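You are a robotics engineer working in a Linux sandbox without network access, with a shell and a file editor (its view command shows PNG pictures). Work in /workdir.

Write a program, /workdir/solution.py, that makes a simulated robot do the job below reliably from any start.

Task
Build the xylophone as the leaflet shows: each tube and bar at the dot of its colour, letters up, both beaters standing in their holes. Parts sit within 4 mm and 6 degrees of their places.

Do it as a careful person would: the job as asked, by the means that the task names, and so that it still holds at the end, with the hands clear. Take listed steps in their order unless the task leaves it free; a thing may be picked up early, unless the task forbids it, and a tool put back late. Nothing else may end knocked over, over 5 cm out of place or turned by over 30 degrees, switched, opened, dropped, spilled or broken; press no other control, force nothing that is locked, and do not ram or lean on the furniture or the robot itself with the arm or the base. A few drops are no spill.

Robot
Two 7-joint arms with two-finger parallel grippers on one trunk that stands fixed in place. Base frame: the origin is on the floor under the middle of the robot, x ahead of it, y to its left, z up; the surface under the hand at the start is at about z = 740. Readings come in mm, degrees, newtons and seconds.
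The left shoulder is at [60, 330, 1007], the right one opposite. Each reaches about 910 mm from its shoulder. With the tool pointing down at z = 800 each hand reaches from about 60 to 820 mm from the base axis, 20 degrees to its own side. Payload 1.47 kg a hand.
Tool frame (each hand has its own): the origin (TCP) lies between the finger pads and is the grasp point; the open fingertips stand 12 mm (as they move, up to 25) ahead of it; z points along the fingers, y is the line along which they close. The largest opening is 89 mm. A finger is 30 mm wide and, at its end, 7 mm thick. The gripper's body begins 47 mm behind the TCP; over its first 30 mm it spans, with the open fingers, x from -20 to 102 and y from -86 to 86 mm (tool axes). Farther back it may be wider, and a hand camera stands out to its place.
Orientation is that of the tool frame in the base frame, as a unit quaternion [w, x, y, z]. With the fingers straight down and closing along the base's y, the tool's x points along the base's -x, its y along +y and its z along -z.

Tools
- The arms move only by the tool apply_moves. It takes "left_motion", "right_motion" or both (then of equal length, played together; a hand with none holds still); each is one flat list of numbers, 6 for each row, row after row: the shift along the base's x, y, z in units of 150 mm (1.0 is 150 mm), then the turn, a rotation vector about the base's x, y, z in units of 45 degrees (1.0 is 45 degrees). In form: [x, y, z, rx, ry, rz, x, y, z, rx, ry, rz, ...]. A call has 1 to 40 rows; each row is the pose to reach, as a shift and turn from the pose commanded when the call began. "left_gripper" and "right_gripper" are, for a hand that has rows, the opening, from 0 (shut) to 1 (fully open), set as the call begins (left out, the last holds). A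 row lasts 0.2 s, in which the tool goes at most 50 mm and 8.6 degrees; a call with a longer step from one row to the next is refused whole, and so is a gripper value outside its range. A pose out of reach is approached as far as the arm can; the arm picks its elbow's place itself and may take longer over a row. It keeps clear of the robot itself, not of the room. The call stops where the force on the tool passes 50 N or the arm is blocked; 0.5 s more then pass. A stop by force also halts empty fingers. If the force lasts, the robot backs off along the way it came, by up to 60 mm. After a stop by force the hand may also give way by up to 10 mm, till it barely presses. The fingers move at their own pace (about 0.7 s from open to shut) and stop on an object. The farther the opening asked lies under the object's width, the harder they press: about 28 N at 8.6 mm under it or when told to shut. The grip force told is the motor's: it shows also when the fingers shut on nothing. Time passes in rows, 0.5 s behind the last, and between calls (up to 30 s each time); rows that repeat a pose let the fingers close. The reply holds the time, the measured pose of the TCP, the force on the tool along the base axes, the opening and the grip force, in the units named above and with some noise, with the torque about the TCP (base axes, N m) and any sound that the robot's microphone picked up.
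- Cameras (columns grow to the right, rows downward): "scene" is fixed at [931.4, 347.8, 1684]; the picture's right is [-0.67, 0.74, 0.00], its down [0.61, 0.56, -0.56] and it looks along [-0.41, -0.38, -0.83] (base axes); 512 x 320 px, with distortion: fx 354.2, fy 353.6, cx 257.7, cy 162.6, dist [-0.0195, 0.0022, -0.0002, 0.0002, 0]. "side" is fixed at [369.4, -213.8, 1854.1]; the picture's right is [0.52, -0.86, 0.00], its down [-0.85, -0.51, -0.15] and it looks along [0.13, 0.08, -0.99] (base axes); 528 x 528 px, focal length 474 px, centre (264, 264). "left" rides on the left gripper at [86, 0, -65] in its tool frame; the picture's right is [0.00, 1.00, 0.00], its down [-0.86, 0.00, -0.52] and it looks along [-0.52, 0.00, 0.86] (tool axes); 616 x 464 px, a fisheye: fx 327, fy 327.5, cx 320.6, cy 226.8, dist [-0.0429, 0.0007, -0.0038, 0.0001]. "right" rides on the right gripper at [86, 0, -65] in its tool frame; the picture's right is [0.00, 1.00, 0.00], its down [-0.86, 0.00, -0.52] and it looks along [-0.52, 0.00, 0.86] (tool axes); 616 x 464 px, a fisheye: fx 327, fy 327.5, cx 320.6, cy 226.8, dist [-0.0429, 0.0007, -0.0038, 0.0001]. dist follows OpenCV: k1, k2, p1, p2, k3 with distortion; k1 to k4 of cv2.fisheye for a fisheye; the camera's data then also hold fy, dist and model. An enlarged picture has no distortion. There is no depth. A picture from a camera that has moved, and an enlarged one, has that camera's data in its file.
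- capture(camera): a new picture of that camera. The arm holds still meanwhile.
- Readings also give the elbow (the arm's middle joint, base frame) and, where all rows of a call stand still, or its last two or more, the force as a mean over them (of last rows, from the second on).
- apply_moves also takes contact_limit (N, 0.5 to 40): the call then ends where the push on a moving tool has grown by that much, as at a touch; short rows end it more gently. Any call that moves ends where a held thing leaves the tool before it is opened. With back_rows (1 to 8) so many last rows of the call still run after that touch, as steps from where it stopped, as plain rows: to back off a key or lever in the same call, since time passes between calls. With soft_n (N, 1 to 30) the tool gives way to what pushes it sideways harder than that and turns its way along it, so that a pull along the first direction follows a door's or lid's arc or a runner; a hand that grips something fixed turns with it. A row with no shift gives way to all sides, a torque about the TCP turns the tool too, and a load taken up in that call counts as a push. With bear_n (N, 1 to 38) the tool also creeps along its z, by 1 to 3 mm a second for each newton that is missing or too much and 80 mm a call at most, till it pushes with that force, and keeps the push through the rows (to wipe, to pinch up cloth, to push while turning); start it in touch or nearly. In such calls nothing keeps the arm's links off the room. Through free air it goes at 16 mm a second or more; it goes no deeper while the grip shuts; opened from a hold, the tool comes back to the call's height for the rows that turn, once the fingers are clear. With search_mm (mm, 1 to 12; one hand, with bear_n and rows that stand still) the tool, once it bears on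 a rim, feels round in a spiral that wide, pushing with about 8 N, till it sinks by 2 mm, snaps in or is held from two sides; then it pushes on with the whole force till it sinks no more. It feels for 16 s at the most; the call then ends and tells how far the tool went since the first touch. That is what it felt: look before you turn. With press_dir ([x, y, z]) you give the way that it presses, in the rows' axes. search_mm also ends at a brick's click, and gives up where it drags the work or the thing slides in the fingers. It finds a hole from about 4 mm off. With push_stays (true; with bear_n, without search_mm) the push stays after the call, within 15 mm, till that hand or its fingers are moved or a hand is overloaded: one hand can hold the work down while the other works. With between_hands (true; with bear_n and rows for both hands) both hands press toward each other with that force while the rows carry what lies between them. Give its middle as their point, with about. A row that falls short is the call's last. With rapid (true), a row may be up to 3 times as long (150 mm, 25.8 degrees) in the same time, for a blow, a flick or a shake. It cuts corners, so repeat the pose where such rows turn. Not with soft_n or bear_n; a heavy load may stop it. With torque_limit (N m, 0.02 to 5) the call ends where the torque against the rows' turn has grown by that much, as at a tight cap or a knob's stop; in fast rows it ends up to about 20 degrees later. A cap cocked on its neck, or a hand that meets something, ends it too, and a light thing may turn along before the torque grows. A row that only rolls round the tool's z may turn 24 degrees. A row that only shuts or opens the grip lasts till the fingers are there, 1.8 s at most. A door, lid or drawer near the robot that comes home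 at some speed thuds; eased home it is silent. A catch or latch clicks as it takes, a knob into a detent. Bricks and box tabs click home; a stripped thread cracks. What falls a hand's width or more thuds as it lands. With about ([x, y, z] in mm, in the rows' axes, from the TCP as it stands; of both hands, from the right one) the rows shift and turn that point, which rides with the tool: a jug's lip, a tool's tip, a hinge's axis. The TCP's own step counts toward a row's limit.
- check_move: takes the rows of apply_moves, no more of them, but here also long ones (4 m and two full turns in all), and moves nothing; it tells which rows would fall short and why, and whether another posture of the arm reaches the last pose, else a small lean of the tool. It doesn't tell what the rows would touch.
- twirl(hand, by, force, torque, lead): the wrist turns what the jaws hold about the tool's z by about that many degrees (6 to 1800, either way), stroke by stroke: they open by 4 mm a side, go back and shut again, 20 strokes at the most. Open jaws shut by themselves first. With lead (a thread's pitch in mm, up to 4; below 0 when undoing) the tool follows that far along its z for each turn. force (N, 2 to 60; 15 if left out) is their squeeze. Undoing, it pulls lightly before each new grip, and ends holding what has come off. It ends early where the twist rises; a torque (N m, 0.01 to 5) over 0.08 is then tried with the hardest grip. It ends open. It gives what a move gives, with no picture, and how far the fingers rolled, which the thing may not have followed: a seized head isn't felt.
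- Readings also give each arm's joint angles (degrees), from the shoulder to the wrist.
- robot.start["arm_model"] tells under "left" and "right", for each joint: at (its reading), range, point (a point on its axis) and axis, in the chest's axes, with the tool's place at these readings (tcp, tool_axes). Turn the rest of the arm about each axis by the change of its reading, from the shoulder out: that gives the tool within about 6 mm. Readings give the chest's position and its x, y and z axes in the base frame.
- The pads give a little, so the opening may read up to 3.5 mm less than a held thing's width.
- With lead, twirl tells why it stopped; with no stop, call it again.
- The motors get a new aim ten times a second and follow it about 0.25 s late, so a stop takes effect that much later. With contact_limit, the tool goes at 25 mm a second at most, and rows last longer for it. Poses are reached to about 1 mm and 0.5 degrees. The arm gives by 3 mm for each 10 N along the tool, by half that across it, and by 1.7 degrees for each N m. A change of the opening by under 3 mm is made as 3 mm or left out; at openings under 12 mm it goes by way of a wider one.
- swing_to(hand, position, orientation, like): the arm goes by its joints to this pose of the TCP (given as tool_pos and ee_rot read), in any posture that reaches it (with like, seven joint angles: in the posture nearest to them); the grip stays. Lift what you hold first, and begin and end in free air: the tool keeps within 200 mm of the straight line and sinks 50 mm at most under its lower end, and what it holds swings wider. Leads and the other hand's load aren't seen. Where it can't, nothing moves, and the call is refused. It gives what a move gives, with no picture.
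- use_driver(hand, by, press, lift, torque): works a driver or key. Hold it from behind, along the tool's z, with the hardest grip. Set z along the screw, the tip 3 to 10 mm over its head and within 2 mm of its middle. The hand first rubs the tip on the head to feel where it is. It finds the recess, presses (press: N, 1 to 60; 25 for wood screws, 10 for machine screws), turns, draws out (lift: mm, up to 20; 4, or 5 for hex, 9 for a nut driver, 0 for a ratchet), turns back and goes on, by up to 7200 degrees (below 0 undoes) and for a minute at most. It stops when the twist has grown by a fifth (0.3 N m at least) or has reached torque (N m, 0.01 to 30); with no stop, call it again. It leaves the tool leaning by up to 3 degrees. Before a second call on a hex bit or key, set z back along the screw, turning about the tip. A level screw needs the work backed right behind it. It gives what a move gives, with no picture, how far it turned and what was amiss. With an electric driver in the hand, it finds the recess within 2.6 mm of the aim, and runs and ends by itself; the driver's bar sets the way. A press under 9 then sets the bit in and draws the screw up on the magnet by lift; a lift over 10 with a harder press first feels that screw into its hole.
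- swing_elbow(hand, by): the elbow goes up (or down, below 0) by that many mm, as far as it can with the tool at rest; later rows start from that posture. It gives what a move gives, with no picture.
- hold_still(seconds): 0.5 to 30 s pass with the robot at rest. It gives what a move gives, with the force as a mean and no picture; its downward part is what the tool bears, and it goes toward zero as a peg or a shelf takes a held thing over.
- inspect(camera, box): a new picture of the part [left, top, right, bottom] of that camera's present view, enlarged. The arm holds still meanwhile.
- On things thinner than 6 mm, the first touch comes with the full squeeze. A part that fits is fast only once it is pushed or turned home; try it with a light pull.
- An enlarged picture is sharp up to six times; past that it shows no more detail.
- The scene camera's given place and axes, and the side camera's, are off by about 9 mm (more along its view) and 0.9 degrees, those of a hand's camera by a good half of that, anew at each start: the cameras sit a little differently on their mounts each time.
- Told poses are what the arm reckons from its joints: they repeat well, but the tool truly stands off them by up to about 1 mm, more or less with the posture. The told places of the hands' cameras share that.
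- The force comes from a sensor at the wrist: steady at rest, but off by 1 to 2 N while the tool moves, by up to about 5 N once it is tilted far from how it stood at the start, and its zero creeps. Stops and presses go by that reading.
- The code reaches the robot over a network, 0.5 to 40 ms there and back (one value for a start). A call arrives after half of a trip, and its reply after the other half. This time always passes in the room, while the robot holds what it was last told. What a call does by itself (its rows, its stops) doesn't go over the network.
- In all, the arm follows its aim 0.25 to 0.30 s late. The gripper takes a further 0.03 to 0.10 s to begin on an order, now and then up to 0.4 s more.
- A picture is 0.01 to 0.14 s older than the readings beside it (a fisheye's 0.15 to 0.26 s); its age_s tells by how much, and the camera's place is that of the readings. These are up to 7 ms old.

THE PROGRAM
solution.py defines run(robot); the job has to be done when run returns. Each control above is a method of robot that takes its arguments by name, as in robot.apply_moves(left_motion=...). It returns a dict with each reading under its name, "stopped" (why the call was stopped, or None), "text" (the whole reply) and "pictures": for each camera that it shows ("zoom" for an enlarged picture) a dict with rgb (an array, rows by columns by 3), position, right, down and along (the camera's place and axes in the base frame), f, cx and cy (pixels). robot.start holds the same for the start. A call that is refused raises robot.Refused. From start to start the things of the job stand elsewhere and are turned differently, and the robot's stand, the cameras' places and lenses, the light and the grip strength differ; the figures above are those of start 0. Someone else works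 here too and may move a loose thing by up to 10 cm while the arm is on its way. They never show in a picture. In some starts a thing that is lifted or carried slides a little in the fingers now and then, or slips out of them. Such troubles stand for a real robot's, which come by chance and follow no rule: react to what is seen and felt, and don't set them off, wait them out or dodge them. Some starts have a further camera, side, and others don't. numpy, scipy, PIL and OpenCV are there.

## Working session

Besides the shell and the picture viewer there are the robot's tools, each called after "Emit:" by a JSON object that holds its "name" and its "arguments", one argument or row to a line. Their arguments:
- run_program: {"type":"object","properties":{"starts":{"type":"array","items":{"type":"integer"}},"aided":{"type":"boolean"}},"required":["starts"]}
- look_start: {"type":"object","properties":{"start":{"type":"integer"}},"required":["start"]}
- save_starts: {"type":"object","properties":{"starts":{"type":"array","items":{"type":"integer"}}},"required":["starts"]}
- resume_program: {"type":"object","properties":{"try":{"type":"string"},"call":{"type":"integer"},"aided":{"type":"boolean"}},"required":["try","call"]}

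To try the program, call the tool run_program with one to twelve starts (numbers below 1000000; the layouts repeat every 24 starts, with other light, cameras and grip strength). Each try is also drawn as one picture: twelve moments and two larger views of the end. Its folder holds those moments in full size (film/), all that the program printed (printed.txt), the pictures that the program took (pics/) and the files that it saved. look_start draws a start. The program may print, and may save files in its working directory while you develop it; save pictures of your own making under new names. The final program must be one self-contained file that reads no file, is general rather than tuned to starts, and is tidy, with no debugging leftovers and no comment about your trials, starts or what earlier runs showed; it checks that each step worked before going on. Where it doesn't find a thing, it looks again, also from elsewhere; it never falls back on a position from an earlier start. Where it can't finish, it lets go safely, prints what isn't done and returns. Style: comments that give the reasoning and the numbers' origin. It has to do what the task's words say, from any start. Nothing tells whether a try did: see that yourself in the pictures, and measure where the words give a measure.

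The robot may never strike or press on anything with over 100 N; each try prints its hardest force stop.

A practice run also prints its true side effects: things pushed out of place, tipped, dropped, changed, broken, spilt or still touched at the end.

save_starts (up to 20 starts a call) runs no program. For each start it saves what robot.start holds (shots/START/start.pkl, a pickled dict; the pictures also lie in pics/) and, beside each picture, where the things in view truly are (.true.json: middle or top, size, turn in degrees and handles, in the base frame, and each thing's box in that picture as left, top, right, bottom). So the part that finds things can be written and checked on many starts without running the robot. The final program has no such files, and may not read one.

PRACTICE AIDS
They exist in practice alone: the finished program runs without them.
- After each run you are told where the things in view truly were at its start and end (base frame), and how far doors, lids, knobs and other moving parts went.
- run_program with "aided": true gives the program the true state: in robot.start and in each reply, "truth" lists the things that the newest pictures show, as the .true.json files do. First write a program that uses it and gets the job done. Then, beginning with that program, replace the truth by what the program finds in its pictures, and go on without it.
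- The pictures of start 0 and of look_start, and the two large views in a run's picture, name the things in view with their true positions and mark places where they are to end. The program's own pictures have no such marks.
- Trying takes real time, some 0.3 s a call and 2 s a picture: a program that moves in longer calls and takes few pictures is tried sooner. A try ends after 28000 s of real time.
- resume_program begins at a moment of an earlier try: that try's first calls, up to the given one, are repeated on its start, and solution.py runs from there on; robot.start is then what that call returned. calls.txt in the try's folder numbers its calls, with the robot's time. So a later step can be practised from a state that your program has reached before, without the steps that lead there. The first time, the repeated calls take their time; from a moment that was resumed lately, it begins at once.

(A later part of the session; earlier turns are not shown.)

```bash
cd /workdir && cat src/c_frame.py src/d_parts.py
```

```text
# ---------------------------------------------------------------- the frame

# The sizes of the frame and the parts were measured in calibrated pictures of the hand cameras.
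TABLE = 740.0
DECK = TABLE + 98.0


class Frame:
    """Origin: the middle of the deck's top; x runs from the red end to the beaters' block."""

    paint = None
    HALF_LENGTH, HALF_WIDTH = 170.0, 70.0
    SLOT_X = -138.0 + 46.0 * np.arange(6)
    PIN_Y = 53.0 - 2.8 * np.arange(6)           # the rails run through the pins
    RAIL_TOP, FELT, PIN_TOP = 20.0, 2.0, 42.0
    HOLE_RADIUS, DOT_Y = 14.0, -64.5
    SOCKETS = np.array([[147.0, 35.0, 0.0], [147.0, -35.0, 0.0]])
    SOCKET_RADIUS, SOCKET_DEPTH = 4.2, 47.5

    def __init__(self):
        self.T = None
        slope = heading([self.SLOT_X[5] - self.SLOT_X[0], self.PIN_Y[5] - self.PIN_Y[0]])
        self.rails = [pose((-24, s * 46.06, 0)) @ turn(Z, s * slope) for s in (1, -1)]
        self.socket = Shape(lambda eye: arc(0 * Z, self.SOCKET_RADIUS, BRIGHTER, 60), None)

    def rail_solids(self, T):
        return [Solid(T @ rail, (-138, -5, 0), (138, 5, self.RAIL_TOP)) for rail in self.rails]

    def pin_solids(self, T, slots=range(6)):
        return [cylinder(T @ pose((self.SLOT_X[i], s * self.PIN_Y[i], 0)), 2, self.RAIL_TOP,
                         self.PIN_TOP) for i in slots for s in (1, -1)]

    def solids(self, T):
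        body = Solid(T, (-self.HALF_LENGTH, -self.HALF_WIDTH, TABLE - DECK),
                     (self.HALF_LENGTH, self.HALF_WIDTH, 0))
        return [body, *self.rail_solids(T), *self.pin_solids(T)]

    def edges(self, eye):
        a, b = self.HALF_LENGTH, self.HALF_WIDTH
        flat = [line((-a, s * b, 0), (a, s * b, 0), s * Y, ANY) for s in (1, -1)]
        flat += [line((s * a, -b, 0), (s * a, b, 0), s * X, ANY) for s in (1, -1)]
        flat += [arc(X * x, self.HOLE_RADIUS, BRIGHTER, 20) for x in self.SLOT_X]
        flat += [arc((x, self.DOT_Y, 0), 5, ANY, 8) for x in self.SLOT_X]
        flat += [arc(socket, self.SOCKET_RADIUS, BRIGHTER, 16) for socket in self.SOCKETS]
        flat += [line((-155, -58.8, 0), (114, -58.8, 0), Y, BRIGHTER),
                 line((115, -69, 0), (115, -60, 0), X, BRIGHTER, 2)]
        flat = np.vstack(flat)
        edges = [flat[~hidden(eye, flat[:, :3], self.rail_solids(np.eye(4)), 1.2)]]
        for rail in self.rails:
            seen_from = apply(inv(rail), eye)
            for out, a, b, step in ((Y, (-135, 5), (135, 5), 6), (-Y, (-135, -5), (135, -5), 6),
                                    (X, (138, -4), (138, 4), 2), (-X, (-138, -4), (-138, 4), 2)):
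                # On the side that faces the eye, the dark felt ends at its lower edge.
                z = self.RAIL_TOP - self.FELT * ((seen_from - (*a, 0)) @ out > 0)
                edges.append(placed_edges(rail, line((*a, z), (*b, z), out, BRIGHTER, step)))
        return np.vstack(edges)

    def template(self, bars):
        """Wood with dark rails and a dark strip; bars are the slots whose bars lie on it."""
        def bare(points):
            covered = (np.abs(points[:, :1] - self.SLOT_X[list(bars)]) < 20).any(1)
            return points[~covered] + Z * DECK

        wood = bare(np.vstack([grid(np.arange(-160, 115, 23), [-22, 22, 64], [0]),
                               grid([128, 145, 162], [-60, -15, 15, 60], [0])]))
        dark = bare(np.vstack([*(apply(rail, grid(np.arange(-135, 136, 11.5), [0], [self.RAIL_TOP]))
                                 for rail in self.rails),
                               grid(self.SLOT_X[:5] + 23, [self.DOT_Y], [0])]))
        around = bare(np.vstack([grid([-180, 180], [-50, 0, 50], [0]),
                                 grid(np.arange(-150, 160, 50), [-80, 80], [0])]))
        layers = [("wood", wood, 1.0), ("dark", dark, 1.0), ("wood", dark, -0.5),
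                  ("wood", around, -0.3)]
        return layers + [(COLOURS[i], grid([self.SLOT_X[i] - 9, self.SLOT_X[i] + 9], [-60, -25, 25, 60],
                                           [DECK + 34]), 0.2) for i in bars]


def calibrate(fits):
    """The camera's mount error and the frame's pose, from fits of the frame seen from all round.

    Returns both and the median misfit, in pixels, of the picture that agrees least.
    """
    first = fits[0].T

    def frame_pose(x):
        return pose((x[6], x[7], DECK)) @ turn(Z, x[8])

    def misfits(x):
        for fit in fits:
            fit.view.set_mount(x[:6])
        return [(fit.misfit(frame_pose(x)) * fit.clear)[used] for fit, used in zip(fits, good)]

    def residuals(x):
        # The mount is good to about 6 mm and 0.6 degrees.
        return np.concatenate([*misfits(x), x[:3] / 6, x[3:6] * 3])

    good = [(np.abs(fit.misfit(fit.T)) < 1.5) & (fit.clear > 0.2) for fit in fits]
    x = np.r_[np.zeros(6), first[:2, 3], heading(first[:3, 0])]
    x = least_squares(residuals, x).x
    x = least_squares(residuals, x, loss="soft_l1").x
    return x[:6], frame_pose(x), max(np.median(np.abs(m)) for m in misfits(x))



# ---------------------------------------------------------------- the parts

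def ring(radius, z, n=12):
    return arc(Z * z, radius, ANY, n)[:, :3]


def rim(eye, radius, z, face, n):
    """The edge where a cylinder about z meets its end face, which looks up (1) or down (-1)."""
    edges = arc(Z * z, radius, PAINT_ENDS, n)
    to_eye = eye - edges[:, :3]
    wall_seen, face_seen = (to_eye * edges[:, 6:9]).sum(1) > 0, to_eye[:, 2] * face > 0
    edges[wall_seen & face_seen, 9] = ANY
    edges[wall_seen != face_seen, 8] = face
    return edges[wall_seen | face_seen]


# A way to hold a part: its pose in the tool's frame, the distance of the pads, and a cost.
Grip = namedtuple("Grip", "T span cost")


def pinch(point, attitude, bearing, tilt, depth, span, cost):
    """A grip on that point of a part that lies turned by attitude.

    The pads' lowest corner goes so deep below the point, which stays 8 mm from their side.
    """
    x, a = -np.clip(tilt / 4, -7, 7), np.radians(abs(tilt))
    z = fingertip(span) - (depth - (15 - abs(x)) * np.sin(a)) / np.cos(a)
    return Grip(pose((x, 0, z)) @ inv(tool_axes(bearing, tilt)) @ attitude @ pose(-point), span, cost)


class Part:
    """What tubes, bars and beaters have in common.

    T is the pose last seen, None if unknown; the part's z points up when it is built in. Its
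    leads are the points that enter first, and travel is the way from there to its place.
    """

    spins = range(0, 360, 15)       # turns about its z that change nothing
    leanings = [turn(Y, a) for a in (68, 110, 45, 135, 14)]     # how it may lie against things
    floor = TABLE + 3               # between the table and the boards on it
    lift = 30.0                     # takes it clear of what it stands in
    leeway = [(0, np.eye(4))]       # the leans with which it may go in, and their costs
    play = [3, 1, 3, 0.7, 3, 0.7]   # how it may sit off in the fingers, in the tool's axes
    clearance = 0.75                # to each side, between its leads and the frame
    # From where it enters to where it is first measured, clear of the pins if the frame has moved.
    lookout = Z * 50

    def __init__(self, slot, name, last_seen):
        self.slot, self.name, self.last_seen = slot, name, np.array(last_seen, float)
        self.T, self.seated = None, False
        self.missed = []            # the tool's poses from which it couldn't be taken

    def lose(self, where):
        self.T, self.last_seen = None, where[:2]

    def points(self, T):
        return np.vstack([solid.surface(8) for solid in self.solids(T)])

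    def resting(self, attitude, level):
        """Its pose, turned so, with its middle over x = y = 0 and its lowest point on the level."""
        T = attitude @ pose(-self.middle)
        return raised(T, level - self.points(T)[:, 2].min())

    def rests(self):
        """How it can rest on the table, the way in which it comes first."""
        return [self.resting(attitude, self.floor) for attitude in self.attitudes]

    def odd_rests(self):
        """Where else a fall can leave it: in a hole, on the frame or on other parts, leaning."""
        levels = (DECK, DECK + Frame.RAIL_TOP, DECK + Frame.PIN_TOP, TABLE + 35)
        return [raised(np.eye(4), DECK + self.place[2, 3]),
                *(self.resting(A, level) for level in levels for A in self.attitudes),
                *(self.resting(A, level) for level in (self.floor, DECK) for A in self.leanings)]

    def yaws(self, rest, step):
        return np.arange(0, self.spins[1] if abs(rest[2, 2]) > 0.999 else 360, step)

    def template(self, rest):
        """Its stuff where it shows from above, and none of it round about."""
        on, off = self.outline(rest)
        return [(self.stuff, apply(rest, on), 1.0), (self.stuff, apply(rest, off), -0.7)]

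    def in_sight(self, view, T, screens):
        """The share of its edges that the picture can show."""
        return view.sees(apply(T, self.edges(apply(inv(T), view.eye))[:, :3]), screens).mean()

    def likeness(self, view, T, screens):
        """How much its upper side looks like its stuff. Its walls reflect what lies round it."""
        upper = apply(T, self.outline(T)[0])
        shares = {c: view.share(c, upper, screens) for c in {*COLOURS, self.stuff}}
        return shares.pop(self.stuff) - max(shares.values())

    def right_way(self, view, T, screens):
        """The pose, put right where the shape alone leaves it open."""
        return T

    def judge(self, view, guess, screens):
        """Fits it near the guess. Returns a mark from 0 to 1 and the pose."""
        # A round part that stands is known to be plumb.
        plumb = len(self.spins) > 2 and abs(guess[2, 2]) > 0.997
        slack = [10, 10, 3, 0.6, 0.6, 1] if plumb else [8] * 6
        fit = Fit(view, self, guess, slack, 5, screens)
        if 0.3 < fit.support < 0.9 and not plumb:
            fit = max(fit, Fit(view, self, fit.T, slack, 5, screens), key=lambda f: f.support)
        mark = (fit.support * ramp(self.likeness(view, fit.T, screens), 0, 0.25)
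                * ramp(self.in_sight(view, fit.T, screens), 0.2, 0.6))
        return mark, self.right_way(view, fit.T, screens)

    def sightings(self, view, rest, centre, radius, screens):
        """Marks and poses of what looks most like it, resting that way near the centre."""
        yaws = self.yaws(rest, 15 if rest[2, 2] > 0.9 and len(self.spins) > 2 else 6)
        spots = scan(view, self.template(rest), centre, radius, yaws, 2.5, 5, screens[:1])
        return [self.judge(view, pose((x, y, 0)) @ turn(Z, yaw) @ rest, screens)
                for score, x, y, yaw in spots if score > 0.2]

    def sits(self, view, place, screens):
        """Whether it is seen well within 4 mm and 6 degrees of the place, and its pose."""
        fit = Fit(view, self, place, [3, 3, 4, 3, 3, 3], 4, screens)
        T, centre = self.right_way(view, fit.T, screens), self.leads.mean(0) / 2
        return (fit.support > 0.65 and norm(apply(T, centre) - apply(place, centre)) < 3.5
                and norm(gap(place, T)[3:]) < 4.5), T


class Tube(Part):
    """Origin: the middle of its open top. It hangs in its hole by the collar."""

    LENGTHS = (86.0, 77.0, 68.0, 57.0, 51.0, 43.0)
    COLLAR, COLLAR_HEIGHT, BODY, BORE = 16.5, 13.5, 13.25, 11.4     # radii, but for the height
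    BOTTOM = 2.0

    def __init__(self, slot):
        super().__init__(slot, f"{COLOURS[slot]} tube", (560, 250))
        self.length = self.LENGTHS[slot]
        self.paint = self.stuff = COLOURS[slot]
        self.middle = -Z * self.length / 2
        self.place = pose((Frame.SLOT_X[slot], 0, self.COLLAR_HEIGHT))
        self.travel = self.length - self.COLLAR_HEIGHT
        self.leads = np.array([[0, 0, -self.length]])
        lying = turn(Y, 90 + np.degrees((self.BODY - self.COLLAR) / self.travel))
        self.attitudes = [np.eye(4), lying, turn(X, 180)]
        # Costs and attitudes in which it may be set down for a new grip, which comes from +x.
        self.stands = [(0, np.eye(4)), (10, lying)]

    def solids(self, T):
        return [cylinder(T, self.COLLAR, -self.COLLAR_HEIGHT, 0),
                cylinder(T, self.BODY, -self.length, -self.COLLAR_HEIGHT)]

    def edges(self, eye):
        floor = arc(Z * (self.BOTTOM - self.length), self.BORE, DARKER, 36)
        mouth = eye + (floor[:, :3] - eye) * eye[2] / (eye[2] - floor[:, 2:3])
        floor = floor[(norm(mouth, axis=1) < self.BORE - 1.2) & (eye[2] > 0)]
        edges = [rim(eye, self.COLLAR, 0, 1, 48), flanks(eye, self.COLLAR, -self.COLLAR_HEIGHT, 0, PAINT_ENDS)]
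        if eye[2] > 0.15 * norm(eye):
            edges.append(arc(0 * Z, self.BORE, BRIGHTER, 36))
        # Where the floor shows through the mouth, it tells best how the tube leans: the outer
        # wall is then seen at a graze, and mirrors what lies behind it.
        if len(floor) < 8:
            edges += [rim(eye, self.BODY, -self.length, -1, 48),
                      flanks(eye, self.BODY, -self.length, -self.COLLAR_HEIGHT, PAINT_ENDS, 2.5)]
        edges = np.vstack(edges)
        behind = hidden(eye, edges[:, :3] + edges[:, 6:9] * 0.5, self.solids(np.eye(4)), -0.1)
        return np.vstack([edges[~behind], floor])

    def outline(self, rest):
        if rest[2, 2] > 0.85:
            return ring(14, 0), np.vstack([ring(21, 0), ring(5, 0, 4)])
        if rest[2, 2] < -0.85:
            return np.vstack([ring(9, -self.length), ring(14, -7)]), ring(22, -self.length)
        z, up = np.linspace(-self.length + 4, -4, 6), turn(Z, heading(rest[2]))
        return (apply(up, np.vstack([grid([10], [-8, 0, 8], z), grid([8], [-13, 13], [-4, -9])])),
                apply(up, np.vstack([grid([0], [-21, 21], z), grid([0], [-17, 17], z[:2]),
                                     grid([0], [-8, 0, 8], [7, -self.length - 7])])))

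    def grips(self):
        collar, span = -Z * self.COLLAR_HEIGHT / 2, 2 * self.COLLAR
        # Standing, by the collar at the pads' ends, so that the fingers clear the rails.
        grips = [Grip(pose(Z * z) @ inv(tool_axes(0, tilt)), span, cost) for tilt, z, cost in
                 ((33, 14, 0), (41, 14, 0.3), (24, 13, 0.6), (48, 15, 1), (10, 12, 1.5), (31, 20, 3))]
        grips += [pinch(collar, turn(Y, 90), bearing, tilt, depth, span, cost + (11 - depth) / 2)
                  for bearing, tilt, cost in LYING for depth in (11, 7)]
        # Upended, by its foot; or end to end, where it lies along a wall.
        grips += [pinch(Z * (6 - self.length), turn(X, 180), 0, tilt, 11, 2 * self.BODY, 5)
                  for tilt in (55, 65, -33)]
        return grips + [pinch(self.middle, turn(Y, 90), bearing, 15, 9, self.length, 7)
                        for bearing in (90, -90) if self.length < OPEN - 8]


# Bearings, tilts and costs of grips on a round part that lies with its top toward +x. Standing
# it up is a quarter turn: the hand leans to one side first, as far as the camera's bracket lets
# it, and ends leaning to the other. The last four only serve to turn it round on the table.
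LYING = ((0, -35, 2), (0, -29, 2.3), (0, -20, 3.5), (180, 55, 3), (180, 63, 3.3),
         (0, 31, 4), (180, 31, 4), (0, 5, 4.5), (180, 5, 4.5))


class Bar(Part):
    """Origin: the middle of the face with the letter; y runs along the bar."""

    LENGTHS = (190.0, 179.0, 169.0, 155.0, 147.0, 134.0)
    WIDTH, THICK, HOLE = 32.0, 14.0, 3.6
    spins = (0, 180)
    attitudes = [np.eye(4), turn(Y, 24), turn(Y, 90)]
    leanings = [turn(X, pitch) @ turn(Y, roll) for pitch, roll in
                ((18, 0), (0, 55), (38, 0), (15, 30), (15, -30), (60, 0), (25, 90))]
    # Flat; rolled or steep, to topple on its back when let go; or letter down, to be turned round.
    stands = [(0, np.eye(4)), (8, turn(Y, 45)), (8, turn(Y, -45)),
              *((pitch / 4, turn(X, pitch)) for pitch in (52, 62, 72)), (25, turn(Z, 90) @ turn(Y, 180))]
    floor = TABLE + 8               # the rack's rails are 13 mm high
    travel = Frame.PIN_TOP - Frame.RAIL_TOP
    leeway = [(0, np.eye(4)), (3, turn(Y, 7)), (3, turn(Y, -7))]
    play = [3, 1.5, 3, 4, 4, 4]
    clearance = 1.6

    def __init__(self, slot):
        super().__init__(slot, f"{COLOURS[slot]} bar", (620, -300))
        self.length = self.LENGTHS[slot]
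        self.paint = self.stuff = COLOURS[slot]
        self.place = pose((Frame.SLOT_X[slot], 0, Frame.RAIL_TOP + self.THICK))
        self.leads = grid([0], Frame.PIN_Y[slot] * np.array([1, -1]), [-self.THICK])
        self.middle = -Z * self.THICK / 2
        self.half = np.array([self.WIDTH, self.length, self.THICK]) / 2

    def solids(self, T):
        return [Solid(T, self.middle - self.half, self.middle + self.half)]

    def edges(self, eye):
        faces = [s * axis for axis in (X, Y, Z) for s in (1, -1)]
        # How wide each face looks, in mm. The far edge of a mere sliver can't be told apart.
        shown = [(unit(eye - self.middle - n * self.half) @ n) * (self.WIDTH if n[2] else self.THICK)
                 for n in faces]
        edges = []
        for (a, wide_a), (b, wide_b) in itertools.combinations(zip(faces, shown), 2):
            if a @ b == 0 and max(wide_a, wide_b) > 4:
                corner, along = self.middle + (a + b) * self.half, np.cross(a, b) * self.half
                if min(wide_a, wide_b) > 0:
                    outward, look = (b if wide_a > wide_b else a), ANY
                else:
                    outward, look = a + b, PAINT_ENDS
                edges.append(line(corner - along * 0.95, corner + along * 0.95, outward, look,
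                                  4 if along[1] else 2.5))
        for z, wide in ((0, shown[4]), (-self.THICK, shown[5])):
            if wide > 8:
                edges += [arc((0, y, z), self.HOLE, BRIGHTER, 14) for y in self.leads[:, 1]]
        return np.vstack(edges)

    def outline(self, rest):
        y = np.array([-0.46, -0.36, -0.17, 0.17, 0.36, 0.46]) * self.length
        ends = np.array([-1, 1]) * (self.length / 2 + 8)
        if abs(rest[2, 2]) > 0.5 * abs(rest[2, 0]):
            z = [0 if rest[2, 2] > 0 else -self.THICK]
            return grid([-11, 11], y, z), np.vstack([grid([-24, 24], y, z), grid([-10, 0, 10], ends, z)])
        x = [np.sign(rest[2, 0]) * self.WIDTH / 2]
        return grid(x, y, [-4, -10]), np.vstack([grid(x, y, [8, -22]), grid(x, ends, [-4, -7, -10])])

    def right_way(self, view, T, screens):
        """Its shape is the same either way up; only the white letter tells."""
        over = T @ pose(2 * self.middle) @ turn(Y, 180)
        facing, other = (T, over) if apply(inv(T), view.eye)[2] > self.middle[2] else (over, T)
        patch = apply(facing, grid(np.arange(-8, 9), np.arange(-7, 8), [0]))
        if angle(view.eye - facing[:3, 3], facing[:3, 2]) > 62 or not view.sees(patch, screens).all():
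            return T
        pale = np.sqrt(view.sample("rgb", view.project(patch).reshape(17, 15, 2))).min(2)
        # Thin pale strokes: a letter gives 0.11 and more, plain paint 0.06 at most.
        strokes = np.percentile(cv2.morphologyEx(pale, cv2.MORPH_TOPHAT, np.ones((7, 7))), 90)
        if strokes > 0.08:
            return facing
        return other if strokes < 0.05 and np.median(pale) < 0.85 else T     # unless glare hides it

    def grip(self, side, along, tilt, lean, depth, cost):
        """Across the bar, from the side that a turn about its length brings up, and tilted along
        it. At no lean the fingers' lowest corner goes so deep below that side."""
        top = turn(Y, side)
        height, width = np.abs(top[:3, 2]) @ self.half, 2 * np.abs(top[:3, 0]) @ self.half
        sine, cosine = np.sin(np.radians(tilt)), np.cos(np.radians(tilt))
        hand = (pose(self.middle + Y * along) @ top @ turn(Z, 90) @ turn(X, lean)
                @ pose((-14 * sine, 0, height - depth + 15 * sine + fingertip(width) * cosine))
                @ tool_axes(0, tilt))
        cost += abs(tilt - 31) / 30 + abs(lean) / 5 + (14 - depth) / 4 + abs(along) / 40
        return Grip(inv(hand), 2 * np.abs(hand[:3, 1]) @ self.half, cost)

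    def grips(self):
        # A lean gains reach; the pads then pinch two opposite edges, and friction keeps the bar
        # from rolling. A bar that lies letter down is taken steeply by an end and swung over.
        end, product = self.length / 2 - 20, itertools.product
        ways = [*product([0], (0, -22, 22), (31, 44, 16, 0), (0, 6, -6, 11, -11, 16, -16, 20, -20),
                         (14, 11, 8), [0]),
                *product([0], (end, -end), (31, 50, 5), (0, 14, -14), (11, 8), [1]),
                *product([90, -90], (0, end, -end), (31, 5), (0, 20, -20), [13], [3]),
                *product([180], [-end], (64, 56, 48), [0], [11], [1]),
                *product([180], (0, end, -end), (31, 5), (0, 14, -14), [11], [3])]
        return [self.grip(*way) for way in ways]


class Beater(Part):
    """Origin: the middle of its ball."""

    BALL, SHAFT, length = 11.8, 3.5, 173.0          # two radii, and from the origin to the tip
    attitudes = [np.eye(4), turn(Y, 87.2)]
    stands = [((87 - lean) / 2, turn(Y, lean)) for lean in (87.2, 72, 57)]
    travel = Frame.SOCKET_DEPTH
    lift = 50.0
    middle = 0 * Z
    paint, stuff = "wood", "dark"

    def __init__(self, slot):
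        super().__init__(slot, f"beater {slot + 1}", (690, 280))
        socket = Frame.SOCKETS[slot]
        self.place = pose(socket + Z * (self.length - self.travel))
        self.leads = np.array([[0, 0, -self.length]])
        # Its tip hardly shows against the deck, but well against the purple bar, beside the letter.
        self.lookout = np.array([Frame.SLOT_X[5], socket[1] * 0.6, 54]) - socket
        self.ball, self.tip = Shape(self.ball_edges, None), Shape(self.tip_edges, self.paint)

    def solids(self, T):
        return [cylinder(T, self.BALL, -8, 8), cylinder(T, 9, -self.BALL, self.BALL),
                cylinder(T, self.SHAFT, -self.length, -self.BALL)]

    def ball_edges(self, eye):
        seen = self.BALL / norm(eye)
        circle = arc(Z * self.BALL * seen, self.BALL * np.sqrt(1 - seen ** 2), BRIGHTER, 40)
        return placed_edges(turn(Z, heading(eye)) @ turn(Y, angle(Z, eye)), circle)

    def past_ball(self, eye, edges):
        return edges[unit(edges[:, :3] - eye) @ unit(-eye) < np.cos(np.arcsin(1.1 * self.BALL / norm(eye)))]

    def tip_edges(self, eye):
        end = arc(-Z * self.length, self.SHAFT, PAINT_ENDS, 30, heading(eye), 150)
        end[:, 8] = -1
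        return self.past_ball(eye, np.vstack([end, flanks(eye, self.SHAFT, -self.length, -130, ANY, 6)]))

    def edges(self, eye):
        shaft = flanks(eye, self.SHAFT, -self.length, -self.BALL, ANY, 7)
        return np.vstack([self.ball_edges(eye), self.past_ball(eye, shaft)])

    def outline(self, rest):
        level = pose(axes=rest[:3, :3].T)
        return apply(level, np.vstack([ring(9, 0), ring(4, 0, 4)])), apply(level, ring(17, 0))

    def judge(self, view, guess, screens):
        # It can only stand in a hole, which hides its end. Any two lines could pass for the shaft.
        hole = [cylinder(guess, 20, -self.length - 10, self.travel - self.length)]
        mark, T = super().judge(view, guess, screens + hole * bool(guess[2, 2] > 0.99))
        ball = Fit(view, self.ball, T, [1] * 6, 1, screens)
        return mark * ramp(ball.support * ball.count, 8, 20), T

    def sightings(self, view, rest, centre, radius, screens):
        """First the ball, then the direction in which a strip of wood leads away from it."""
        sightings = []
        for score, x, y, _ in scan(view, self.template(rest), centre, radius, [0], 2.5, 5, screens[:1]):
            ball = Fit(view, self.ball, pose((x, y, 0)) @ rest, [10] * 6, 5, screens)
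            if score < 0.2 or ball.support < 0.6:
                continue
            start = raised(rest, ball.T[2, 3] - rest[2, 3])
            shaft, beside = (apply(start, grid([0], y, np.arange(-20, -self.length, -12)))
                             for y in ([0], [-10, 10]))
            layers = [("wood", shaft, 1), ("wood", beside, -0.5), ("uneven", shaft, 0.5),
                      ("uneven", beside, -0.5)]
            x, y = ball.T[:2, 3]
            ways = scan(view, layers, (x, y), 0, np.arange(0, 360, 1.5), 2, 3) if rest[2, 2] < 0.99 else [[0]]
            sightings += [self.judge(view, pose((x, y, 0)) @ turn(Z, way[-1]) @ start, screens) for way in ways]
        return sightings

    def sits(self, view, place, screens):
        """It can't stand there but in its hole, whose play lets the ball stray by 5 mm."""
        ball = Fit(view, self.ball, place, [6, 6, 3, 1, 1, 1], 7, screens)
        off = gap(place, ball.T)
        return ball.support > 0.6 and norm(off[:2]) < 9 and abs(off[2]) < 5, ball.T

    def grips(self):
        # By the ball. Held upright at tilts of 36 to 58 degrees, it would hide its tip.
        span = 2 * self.BALL
        grips = [Grip(pose(Z * 12) @ inv(tool_axes(0, tilt)), span, cost)
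                 for tilt, cost in ((15, 0), (24, 0.3), (31, 1.5))]
        # Lying, also by the shaft; far down it only to turn it round, as the ball blocks the view.
        for down, depth, width, extra, ways in (
                (0, 9, span, 0, LYING[1:]), (0, 6, span, 1.5, LYING[1:]), (45, 7, 7, 2, LYING[1:]),
                (90, 5, 7, 4, LYING[5:]), (125, 3.5, 7, 7, LYING[5:])):
            grips += [pinch(-Z * down, turn(Y, 90), bearing, tilt, depth, width, cost + extra)
                      for bearing, tilt, cost in ways]
        return grips
```

```bash
cd /workdir && cat src/e_arm.py src/f_plan.py
```

```text
# ---------------------------------------------------------------- the hand

CAMERA = np.array([86.0, 0.0, -65.0])       # in the tool's frame
SIGHT = np.array([-0.517, 0.0, 0.856])
OPEN = 89.0


def fingertip(width):
    """How far the tips stand ahead of the TCP: they swing on 55 mm links, from 12 to 25 mm."""
    return np.sqrt(55.0 ** 2 - (width / 2 - 9) ** 2) - 30.0


def finger_solids(T, width):
    """Pad, backing plate, knuckle and outer link of both fingers, as seen from the side."""
    tip, inner = fingertip(width), width / 2
    solids = []
    for s in (1, -1):
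        solids += [Solid(T, (-15, s * inner, tip - 38), (15, s * (inner + 7), tip)),
                   Solid(T, (-12, s * (inner + 7), tip - 40), (12, s * (inner + 13), tip - 7)),
                   Solid(T, (-18, s * (inner + 2), -47), (18, s * (inner + 20), tip - 38)),
                   Solid(T, (-14, s * (inner + 20), -75), (14, s * (inner + 43), tip - 50))]
    return solids


def body_solids(T):
    """The gripper's body, the camera on its bracket and the wrist."""
    return [Solid(T, (-22, -52, -77), (22, 52, -47)), Solid(T, (-40, -56, -160), (40, 56, -77)),
            Solid(T, (40, -25, -110), (104, 25, -47)), cylinder(T, 55, -300, -160)]


def tool_axes(azimuth, tilt, lean=0.0):
    """Fingers down, camera on the azimuth's side; the fingers then tilted toward that side
    (at 31 degrees the camera looks straight down) and leaned across it."""
    return turn(Z, azimuth) @ turn(X, lean) @ turn(Y, -tilt) @ turn(X, 180)


@functools.lru_cache(None)
def hand_points(width):
    """Points all over the hand, in the tool's frame; closest on the fingers' ends."""
    fingers = finger_solids(np.eye(4), width)
    return np.vstack([*(solid.surface(step) for solid, step in zip(fingers, (4, 4, 9, 12) * 2)),
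                      *(solid.surface(22) for solid in body_solids(np.eye(4)))])


def azimuth(T):
    return wrap(heading(T[:3, 1]) + 90)


def backed(T, distance):
    """The tool drawn upward along its pads, so that they don't brush what lies between them."""
    return pose(unit(Z - T[:3, 1] * T[2, 1]) * distance) @ T


class Setback(Exception):
    """A step didn't work out."""


class Arm:
    """One arm with its gripper and camera."""

    # From the arm model: the last joint lies 247 mm behind the TCP and 76 mm beside the wrist;
    # upper arm and forearm measure 298 and 351 mm, and their sum is the longest stretch.
    HAND, OFFSET, UPPER, FORE = 247.0, 76.0, 298.0, 351.0
    LONGEST = UPPER + FORE - 9

    def __init__(self, robot, readings, side):
        self.robot, self.readings, self.side = robot, readings, side
        chest = pose(readings["chest position"], np.transpose(readings["chest axes"]))
        self.shoulder = apply(chest, readings["arm_model"][side]["point"][0])
        self.sign = np.sign(self.shoulder[1])
        self.home = pose((430, self.sign * 450, TABLE + 360)) @ tool_axes(0, 25)
        self.mount, self.white = np.zeros(6), None

    @property
    def tool(self):
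        w, *xyz = self.readings[f"{self.side}_ee_rot"]
        return pose(self.readings[f"{self.side}_tool_pos"], Rotation.from_quat([*xyz, w]).as_matrix())

    @property
    def width(self):
        return self.readings[f"{self.side}_width"]

    @property
    def holds(self):
        """Whether shut fingers have something between them; a beater's shaft is the thinnest."""
        return self.width > 2.5

    def wrist(self, T):
        """Where the wrist is for that pose of the tool, counted from the shoulder."""
        axis = T[:3, 2]
        last = T[:3, 3] - self.HAND * axis - self.shoulder
        return last - self.OFFSET * unit(last - axis * (last @ axis))

    def twist(self, T):
        """About the last joint's angle, which ends at 175 degrees each way."""
        return wrap(azimuth(T) - heading(T[:3, 3] - self.HAND * T[:3, 2] - self.shoulder))

    def forearm(self, T):
        """The wrist's place and the direction from it to the elbow, which is taken to be up;
        then the angles by which the hand is bent down and aside from the forearm's own axis."""
        wrist = self.wrist(T)
        stretch, out = norm(wrist), unit(wrist)
        cosine = min(1.0, (self.FORE ** 2 + stretch ** 2 - self.UPPER ** 2) / (2 * self.FORE * stretch))
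        back = unit(Z - out * out[2]) * np.sqrt(1 - cosine ** 2) - out * cosine
        # That axis points 13 degrees lower than the line from the elbow.
        across = unit(np.cross(wrist, Z))
        under = np.cross(across, back) * np.cos(np.radians(13)) + back * np.sin(np.radians(13))
        return self.shoulder + wrist, back, *np.degrees(np.arcsin([under, across] @ T[:3, 2]))

    def strain(self, T):
        """0 for a pose that the arm takes easily, more near its limits, infinite beyond them."""
        if T[2, 2] > -0.2:
            return np.inf
        wrist, _, down, aside = self.forearm(T)
        stretch, twist = norm(wrist - self.shoulder), abs(self.twist(T))
        if not 190 < stretch < self.LONGEST or twist > 150:
            return np.inf
        # With the hand in line with the forearm or above it, the wrist flips and loses reach.
        bend = np.hypot(down, aside) if down > 0 else abs(aside) + down / 2
        return (2 * ramp(stretch, 590, self.LONGEST) ** 2 + ramp(twist, 20, 150)
                + 8 * ramp(bend, 38, 5) ** 2)

    def room(self, poses, width, solids):
        """The least distance, up to 30, of the hand at these poses and of the arm from the solids."""
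        T = poses[0]
        wrist, back, down, aside = self.forearm(T)
        wrists = [wrist]
        if down < 10 - abs(aside) / 4:      # flipped, it hangs below the last joint
            wrists.append(T[:3, 3] - self.HAND * T[:3, 2] - self.OFFSET * unit(Z - T[:3, 2] * T[2, 2]))
        hand = np.vstack([apply(P, hand_points(round(width))) for P in poses])
        # The forearm is 55 mm in radius, and the wrist's housing stands out by 80.
        return min(clearance(hand, solids, 30), clearance(wrist + np.outer([70, 140], back), solids) - 55,
                   clearance(np.array(wrists), solids, 112) - 82)

    def within_reach(self, T):
        """T, drawn toward the shoulder as far as it takes."""
        for _ in range(60):
            if norm(self.wrist(T)) < self.LONGEST:
                break
            T = pose(5 * unit((self.shoulder - T[:3, 3]) * [1, 1, 0])) @ T
        return T

    def viewpoint(self, target, bearing, tilt, distance):
        """The tool's pose that aims the camera at the target; bearing 0 is from the shoulder."""
        axes = tool_axes(heading(target - self.shoulder) + bearing, tilt)
        return self.within_reach(pose(target - apply(axes, CAMERA + SIGHT * distance)) @ axes)

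    def between(self, A, B, step):
        """Rows of poses from A to B. The tool's axis takes the shortest way, and the roll about
        it the way that stays within the last joint's range."""
        shift = B[:3, 3] - A[:3, 3]
        swing = unit(np.cross(A[:3, 2], B[:3, 2])) * angle(A[:3, 2], B[:3, 2])
        expected = self.twist(A) - self.twist(B)
        roll = expected + wrap(heading((inv(turn(swing, 1) @ A) @ B)[:2, 0]) - expected)
        n = int(max(norm(shift) / step, np.hypot(norm(swing), roll) / min(7.5, step / 2))) + 1
        return [nudge(A, np.r_[shift, swing] * t) @ turn(Z, roll * t) for t in np.arange(1, n + 1) / n]

    def call(self, name, **arguments):
        reply = getattr(self.robot, name)(**arguments)
        self.readings.update(reply)
        return reply["stopped"] and reply["stopped"].split(";")[0]

    def play(self, start, path, opening=None, **options):
        rows = [gap(start, T) / [150, 150, 150, 45, 45, 45] for T in path]
        if opening is not None:
            options[f"{self.side}_gripper"] = min(1.0, float(opening) / OPEN)
        return self.call("apply_moves", **{f"{self.side}_motion": np.ravel(rows).tolist()}, **options)

    def move(self, *waypoints, step=40.0, **options):
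        """Goes straight from pose to pose. Returns why it was stopped, or None."""
        path = [self.tool]
        for goal in waypoints:
            if norm(gap(path[-1], goal)) > 0.01 or len(path) == 1:
                path += self.between(path[-1], goal, step)
        path.append(path[-1])       # the arm and its pictures lag by a row
        for i in range(0, len(path) - 1, 22):       # 22 rows stay below half a turn
            stopped = self.play(path[i], path[i + 1:i + 23], **options)
            if stopped:
                return stopped
        return None

    def set_fingers(self, opening):
        """Three rows leave the fingers time for a late start."""
        self.play(self.tool, [self.tool] * 3, opening)

    def swing(self, T):
        """Goes by the joints into the posture with the elbow up and the wrist bent down."""
        x, y, z, w = Rotation.from_matrix(T[:3, :3]).as_quat().tolist()
        like = [-self.sign * heading(self.wrist(T)), 0, 0, 100, 0, 90, self.sign * self.twist(T)]
        try:
            return self.call("swing_to", hand=self.side, position=T[:3, 3].tolist(),
                             orientation=[w, x, y, z], like=[float(joint) for joint in like])
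        except self.robot.Refused:
            return self.move(T)

    def look(self):
        picture = self.robot.capture(camera=self.side)["pictures"][self.side]
        if self.white is None:
            self.white = white_of(picture["rgb"])
        own = finger_solids(self.tool, self.width) + body_solids(self.tool)[:1]
        return View(picture, self.mount, self.white, own)

    def enlarge(self, view, point):
        """What lies round the point in the view just taken, 3.3 times as large."""
        half, size = 92, np.array(view.rgb.shape[1::-1])
        middle = np.clip(view.project(point), half, size - half).astype(int)
        reply = self.robot.inspect(camera=self.side, box=np.r_[middle - half, middle + half].tolist())
        return View(reply["pictures"]["zoom"], self.mount, self.white, view.screens)


# ---------------------------------------------------------------- choosing a grip

HOVER = 60.0        # above the grip: the fingers are clear and the camera is close
SLACKEN = 6.0       # the fingers open by this much to let go; bars lie only 14 mm apart
MIDDLE = np.array([600.0, 0.0, DECK])       # of the part of the table that the hands can serve

# The tool's pose at the part and the fingers' opening on the way there. Then either a grip (with
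# the puts on the table, if it can't go to its place directly) or the shift by which it is dragged.
Plan = namedtuple("Plan", "cost arm tool opening grip stands drag", defaults=(None, None, None))
# The part's pose when it is down, and how far above that it may be, or is to be, let go.
Put = namedtuple("Put", "cost goal drop")


def cheapest(options, examine, bound=np.inf):
    """Examines (least possible cost, option) pairs in turn till none can beat the best."""
    best = None
    for least, option in sorted(options, key=lambda pair: pair[0]):
        if least >= bound:
            break
        result = examine(least, option, bound)
        if result and result.cost < bound:
            best, bound = result, result.cost
    return best


def effort(arm, start, T, lift):
    """The arm's strain at T and above it. Turning costs a little, so that a choice is kept."""
    strain = arm.strain(T)
    if strain == np.inf:
        return strain
    return max(strain, arm.strain(raised(T, lift))) + norm(gap(start, T)[3:]) / 150


def reluctance(part, T):
    """What has failed once would likely fail again."""
    return 7 * sum(norm(gap(T, missed)) < 20 for missed in part.missed)


def best_pick(arm, part, grip, solids, bound):
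    def examine(cost, T, _):
        if arm.room([T], grip.span, solids) < 0.5:
            return None
        for opening in (min(grip.span + 16, OPEN), grip.span + 8):
            free = arm.room([backed(T, d) for d in (0, 18, 40, 80)], opening, solids)
            if free > 1.5:
                cost += 2 * ramp(free, 6, 1.5) + ramp(opening - grip.span, 16, 8) + reluctance(part, T)
                return Plan(cost, arm, T, opening, grip)
        return None

    poses = [part.T @ turn(Z, spin) @ inv(grip.T) for spin in part.spins]
    return cheapest([(effort(arm, arm.tool, T, part.lift), T) for T in poses], examine, bound)


def best_put(arm, start, part, grip, puts, solids, bound=np.inf):
    """The best of the puts, spun as suits the arm and let go as low as the hand has room for."""
    def examine(cost, put, _):
        for drop in np.arange(0, put.drop + 0.1, 2):
            T = raised(put.goal, drop) @ inv(grip.T)
            if all(arm.room([backed(T, d)], grip.span + SLACKEN, solids) > 1.5 for d in (0, 12, 30, 60)):
                return Put(cost + drop / 5, put.goal, drop)
        return None

    options = []
    for spin in part.spins:
        spun = turn(Z, spin)
        hand = spun @ inv(grip.T)
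        options += [(put.cost + effort(arm, start, put.goal @ hand, part.travel + 10),
                     put._replace(goal=put.goal @ spun)) for put in puts if put.cost < bound]
    return cheapest(options, examine, bound)


def best_drag(arm, part, solids):
    """A way to draw the part into the open, with the shut fingers' tips pressed on its top."""
    points = part.points(part.T)
    middle = points.mean(0)
    axis = np.linalg.svd(points - middle, full_matrices=False)[2][0]
    along, extent = heading(axis), (points - middle) @ axis
    # What it rests on is not in its way.
    beside = [s for s in solids if s.high[2] > points[:, 2].min() + 6]

    def gaps(shift):
        return clearance((points + shift)[:, None], beside, 50)

    def examine(cost, option, _):
        T, shift = option
        if arm.strain(pose(shift) @ T) < np.inf and arm.room([pose(shift * t) @ T for t in (0.5, 1)], 0, solids) > 2:
            return Plan(cost, arm, T, 14, drag=shift)
        return None

    shifts = []
    for yaw, distance in itertools.product(along + np.arange(0, 360, 22.5), (20, 48)):
        shift = turn(Z, yaw)[:3, 0] * distance
        if all(gaps(shift * t).min() > min(0, gaps(0).min()) - 2 for t in (0.25, 0.5, 1)):
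            outlying = norm(np.maximum(np.abs(middle + shift - MIDDLE)[:2] - (140, 400), 0))
            shifts.append(((50 - gaps(shift).mean()) / 2 + outlying / 5, shift))
    options = []
    for yaw, tilt, lean in itertools.product(along + np.arange(0, 360, 30), (0, 31, 50, -20), (0, 22, -22, 40, -40)):
        axes = tool_axes(yaw, tilt, lean)
        hand = apply(axes, hand_points(0))
        tip = hand[hand[:, 2] < hand[:, 2].min() + 1].mean(0)
        for extra, at in zip((2, 0, 2), np.linspace(extent.min() + 12, extent.max() - 12, 3)):
            T = pose(np.r_[(middle + at * axis)[:2], points[np.abs(extent - at) < 8, 2].max()] - tip) @ axes
            least = extra + abs(tilt) / 60 + abs(lean) / 20 + effort(arm, arm.tool, T, HOVER)
            if least < np.inf and arm.room([T], 0, solids) > 2 and arm.room([backed(T, HOVER)], 14, solids) > 2:
                options += [(least + reluctance(part, T) + cost, (T, shift)) for cost, shift in shifts]
    return cheapest(options, examine)
```

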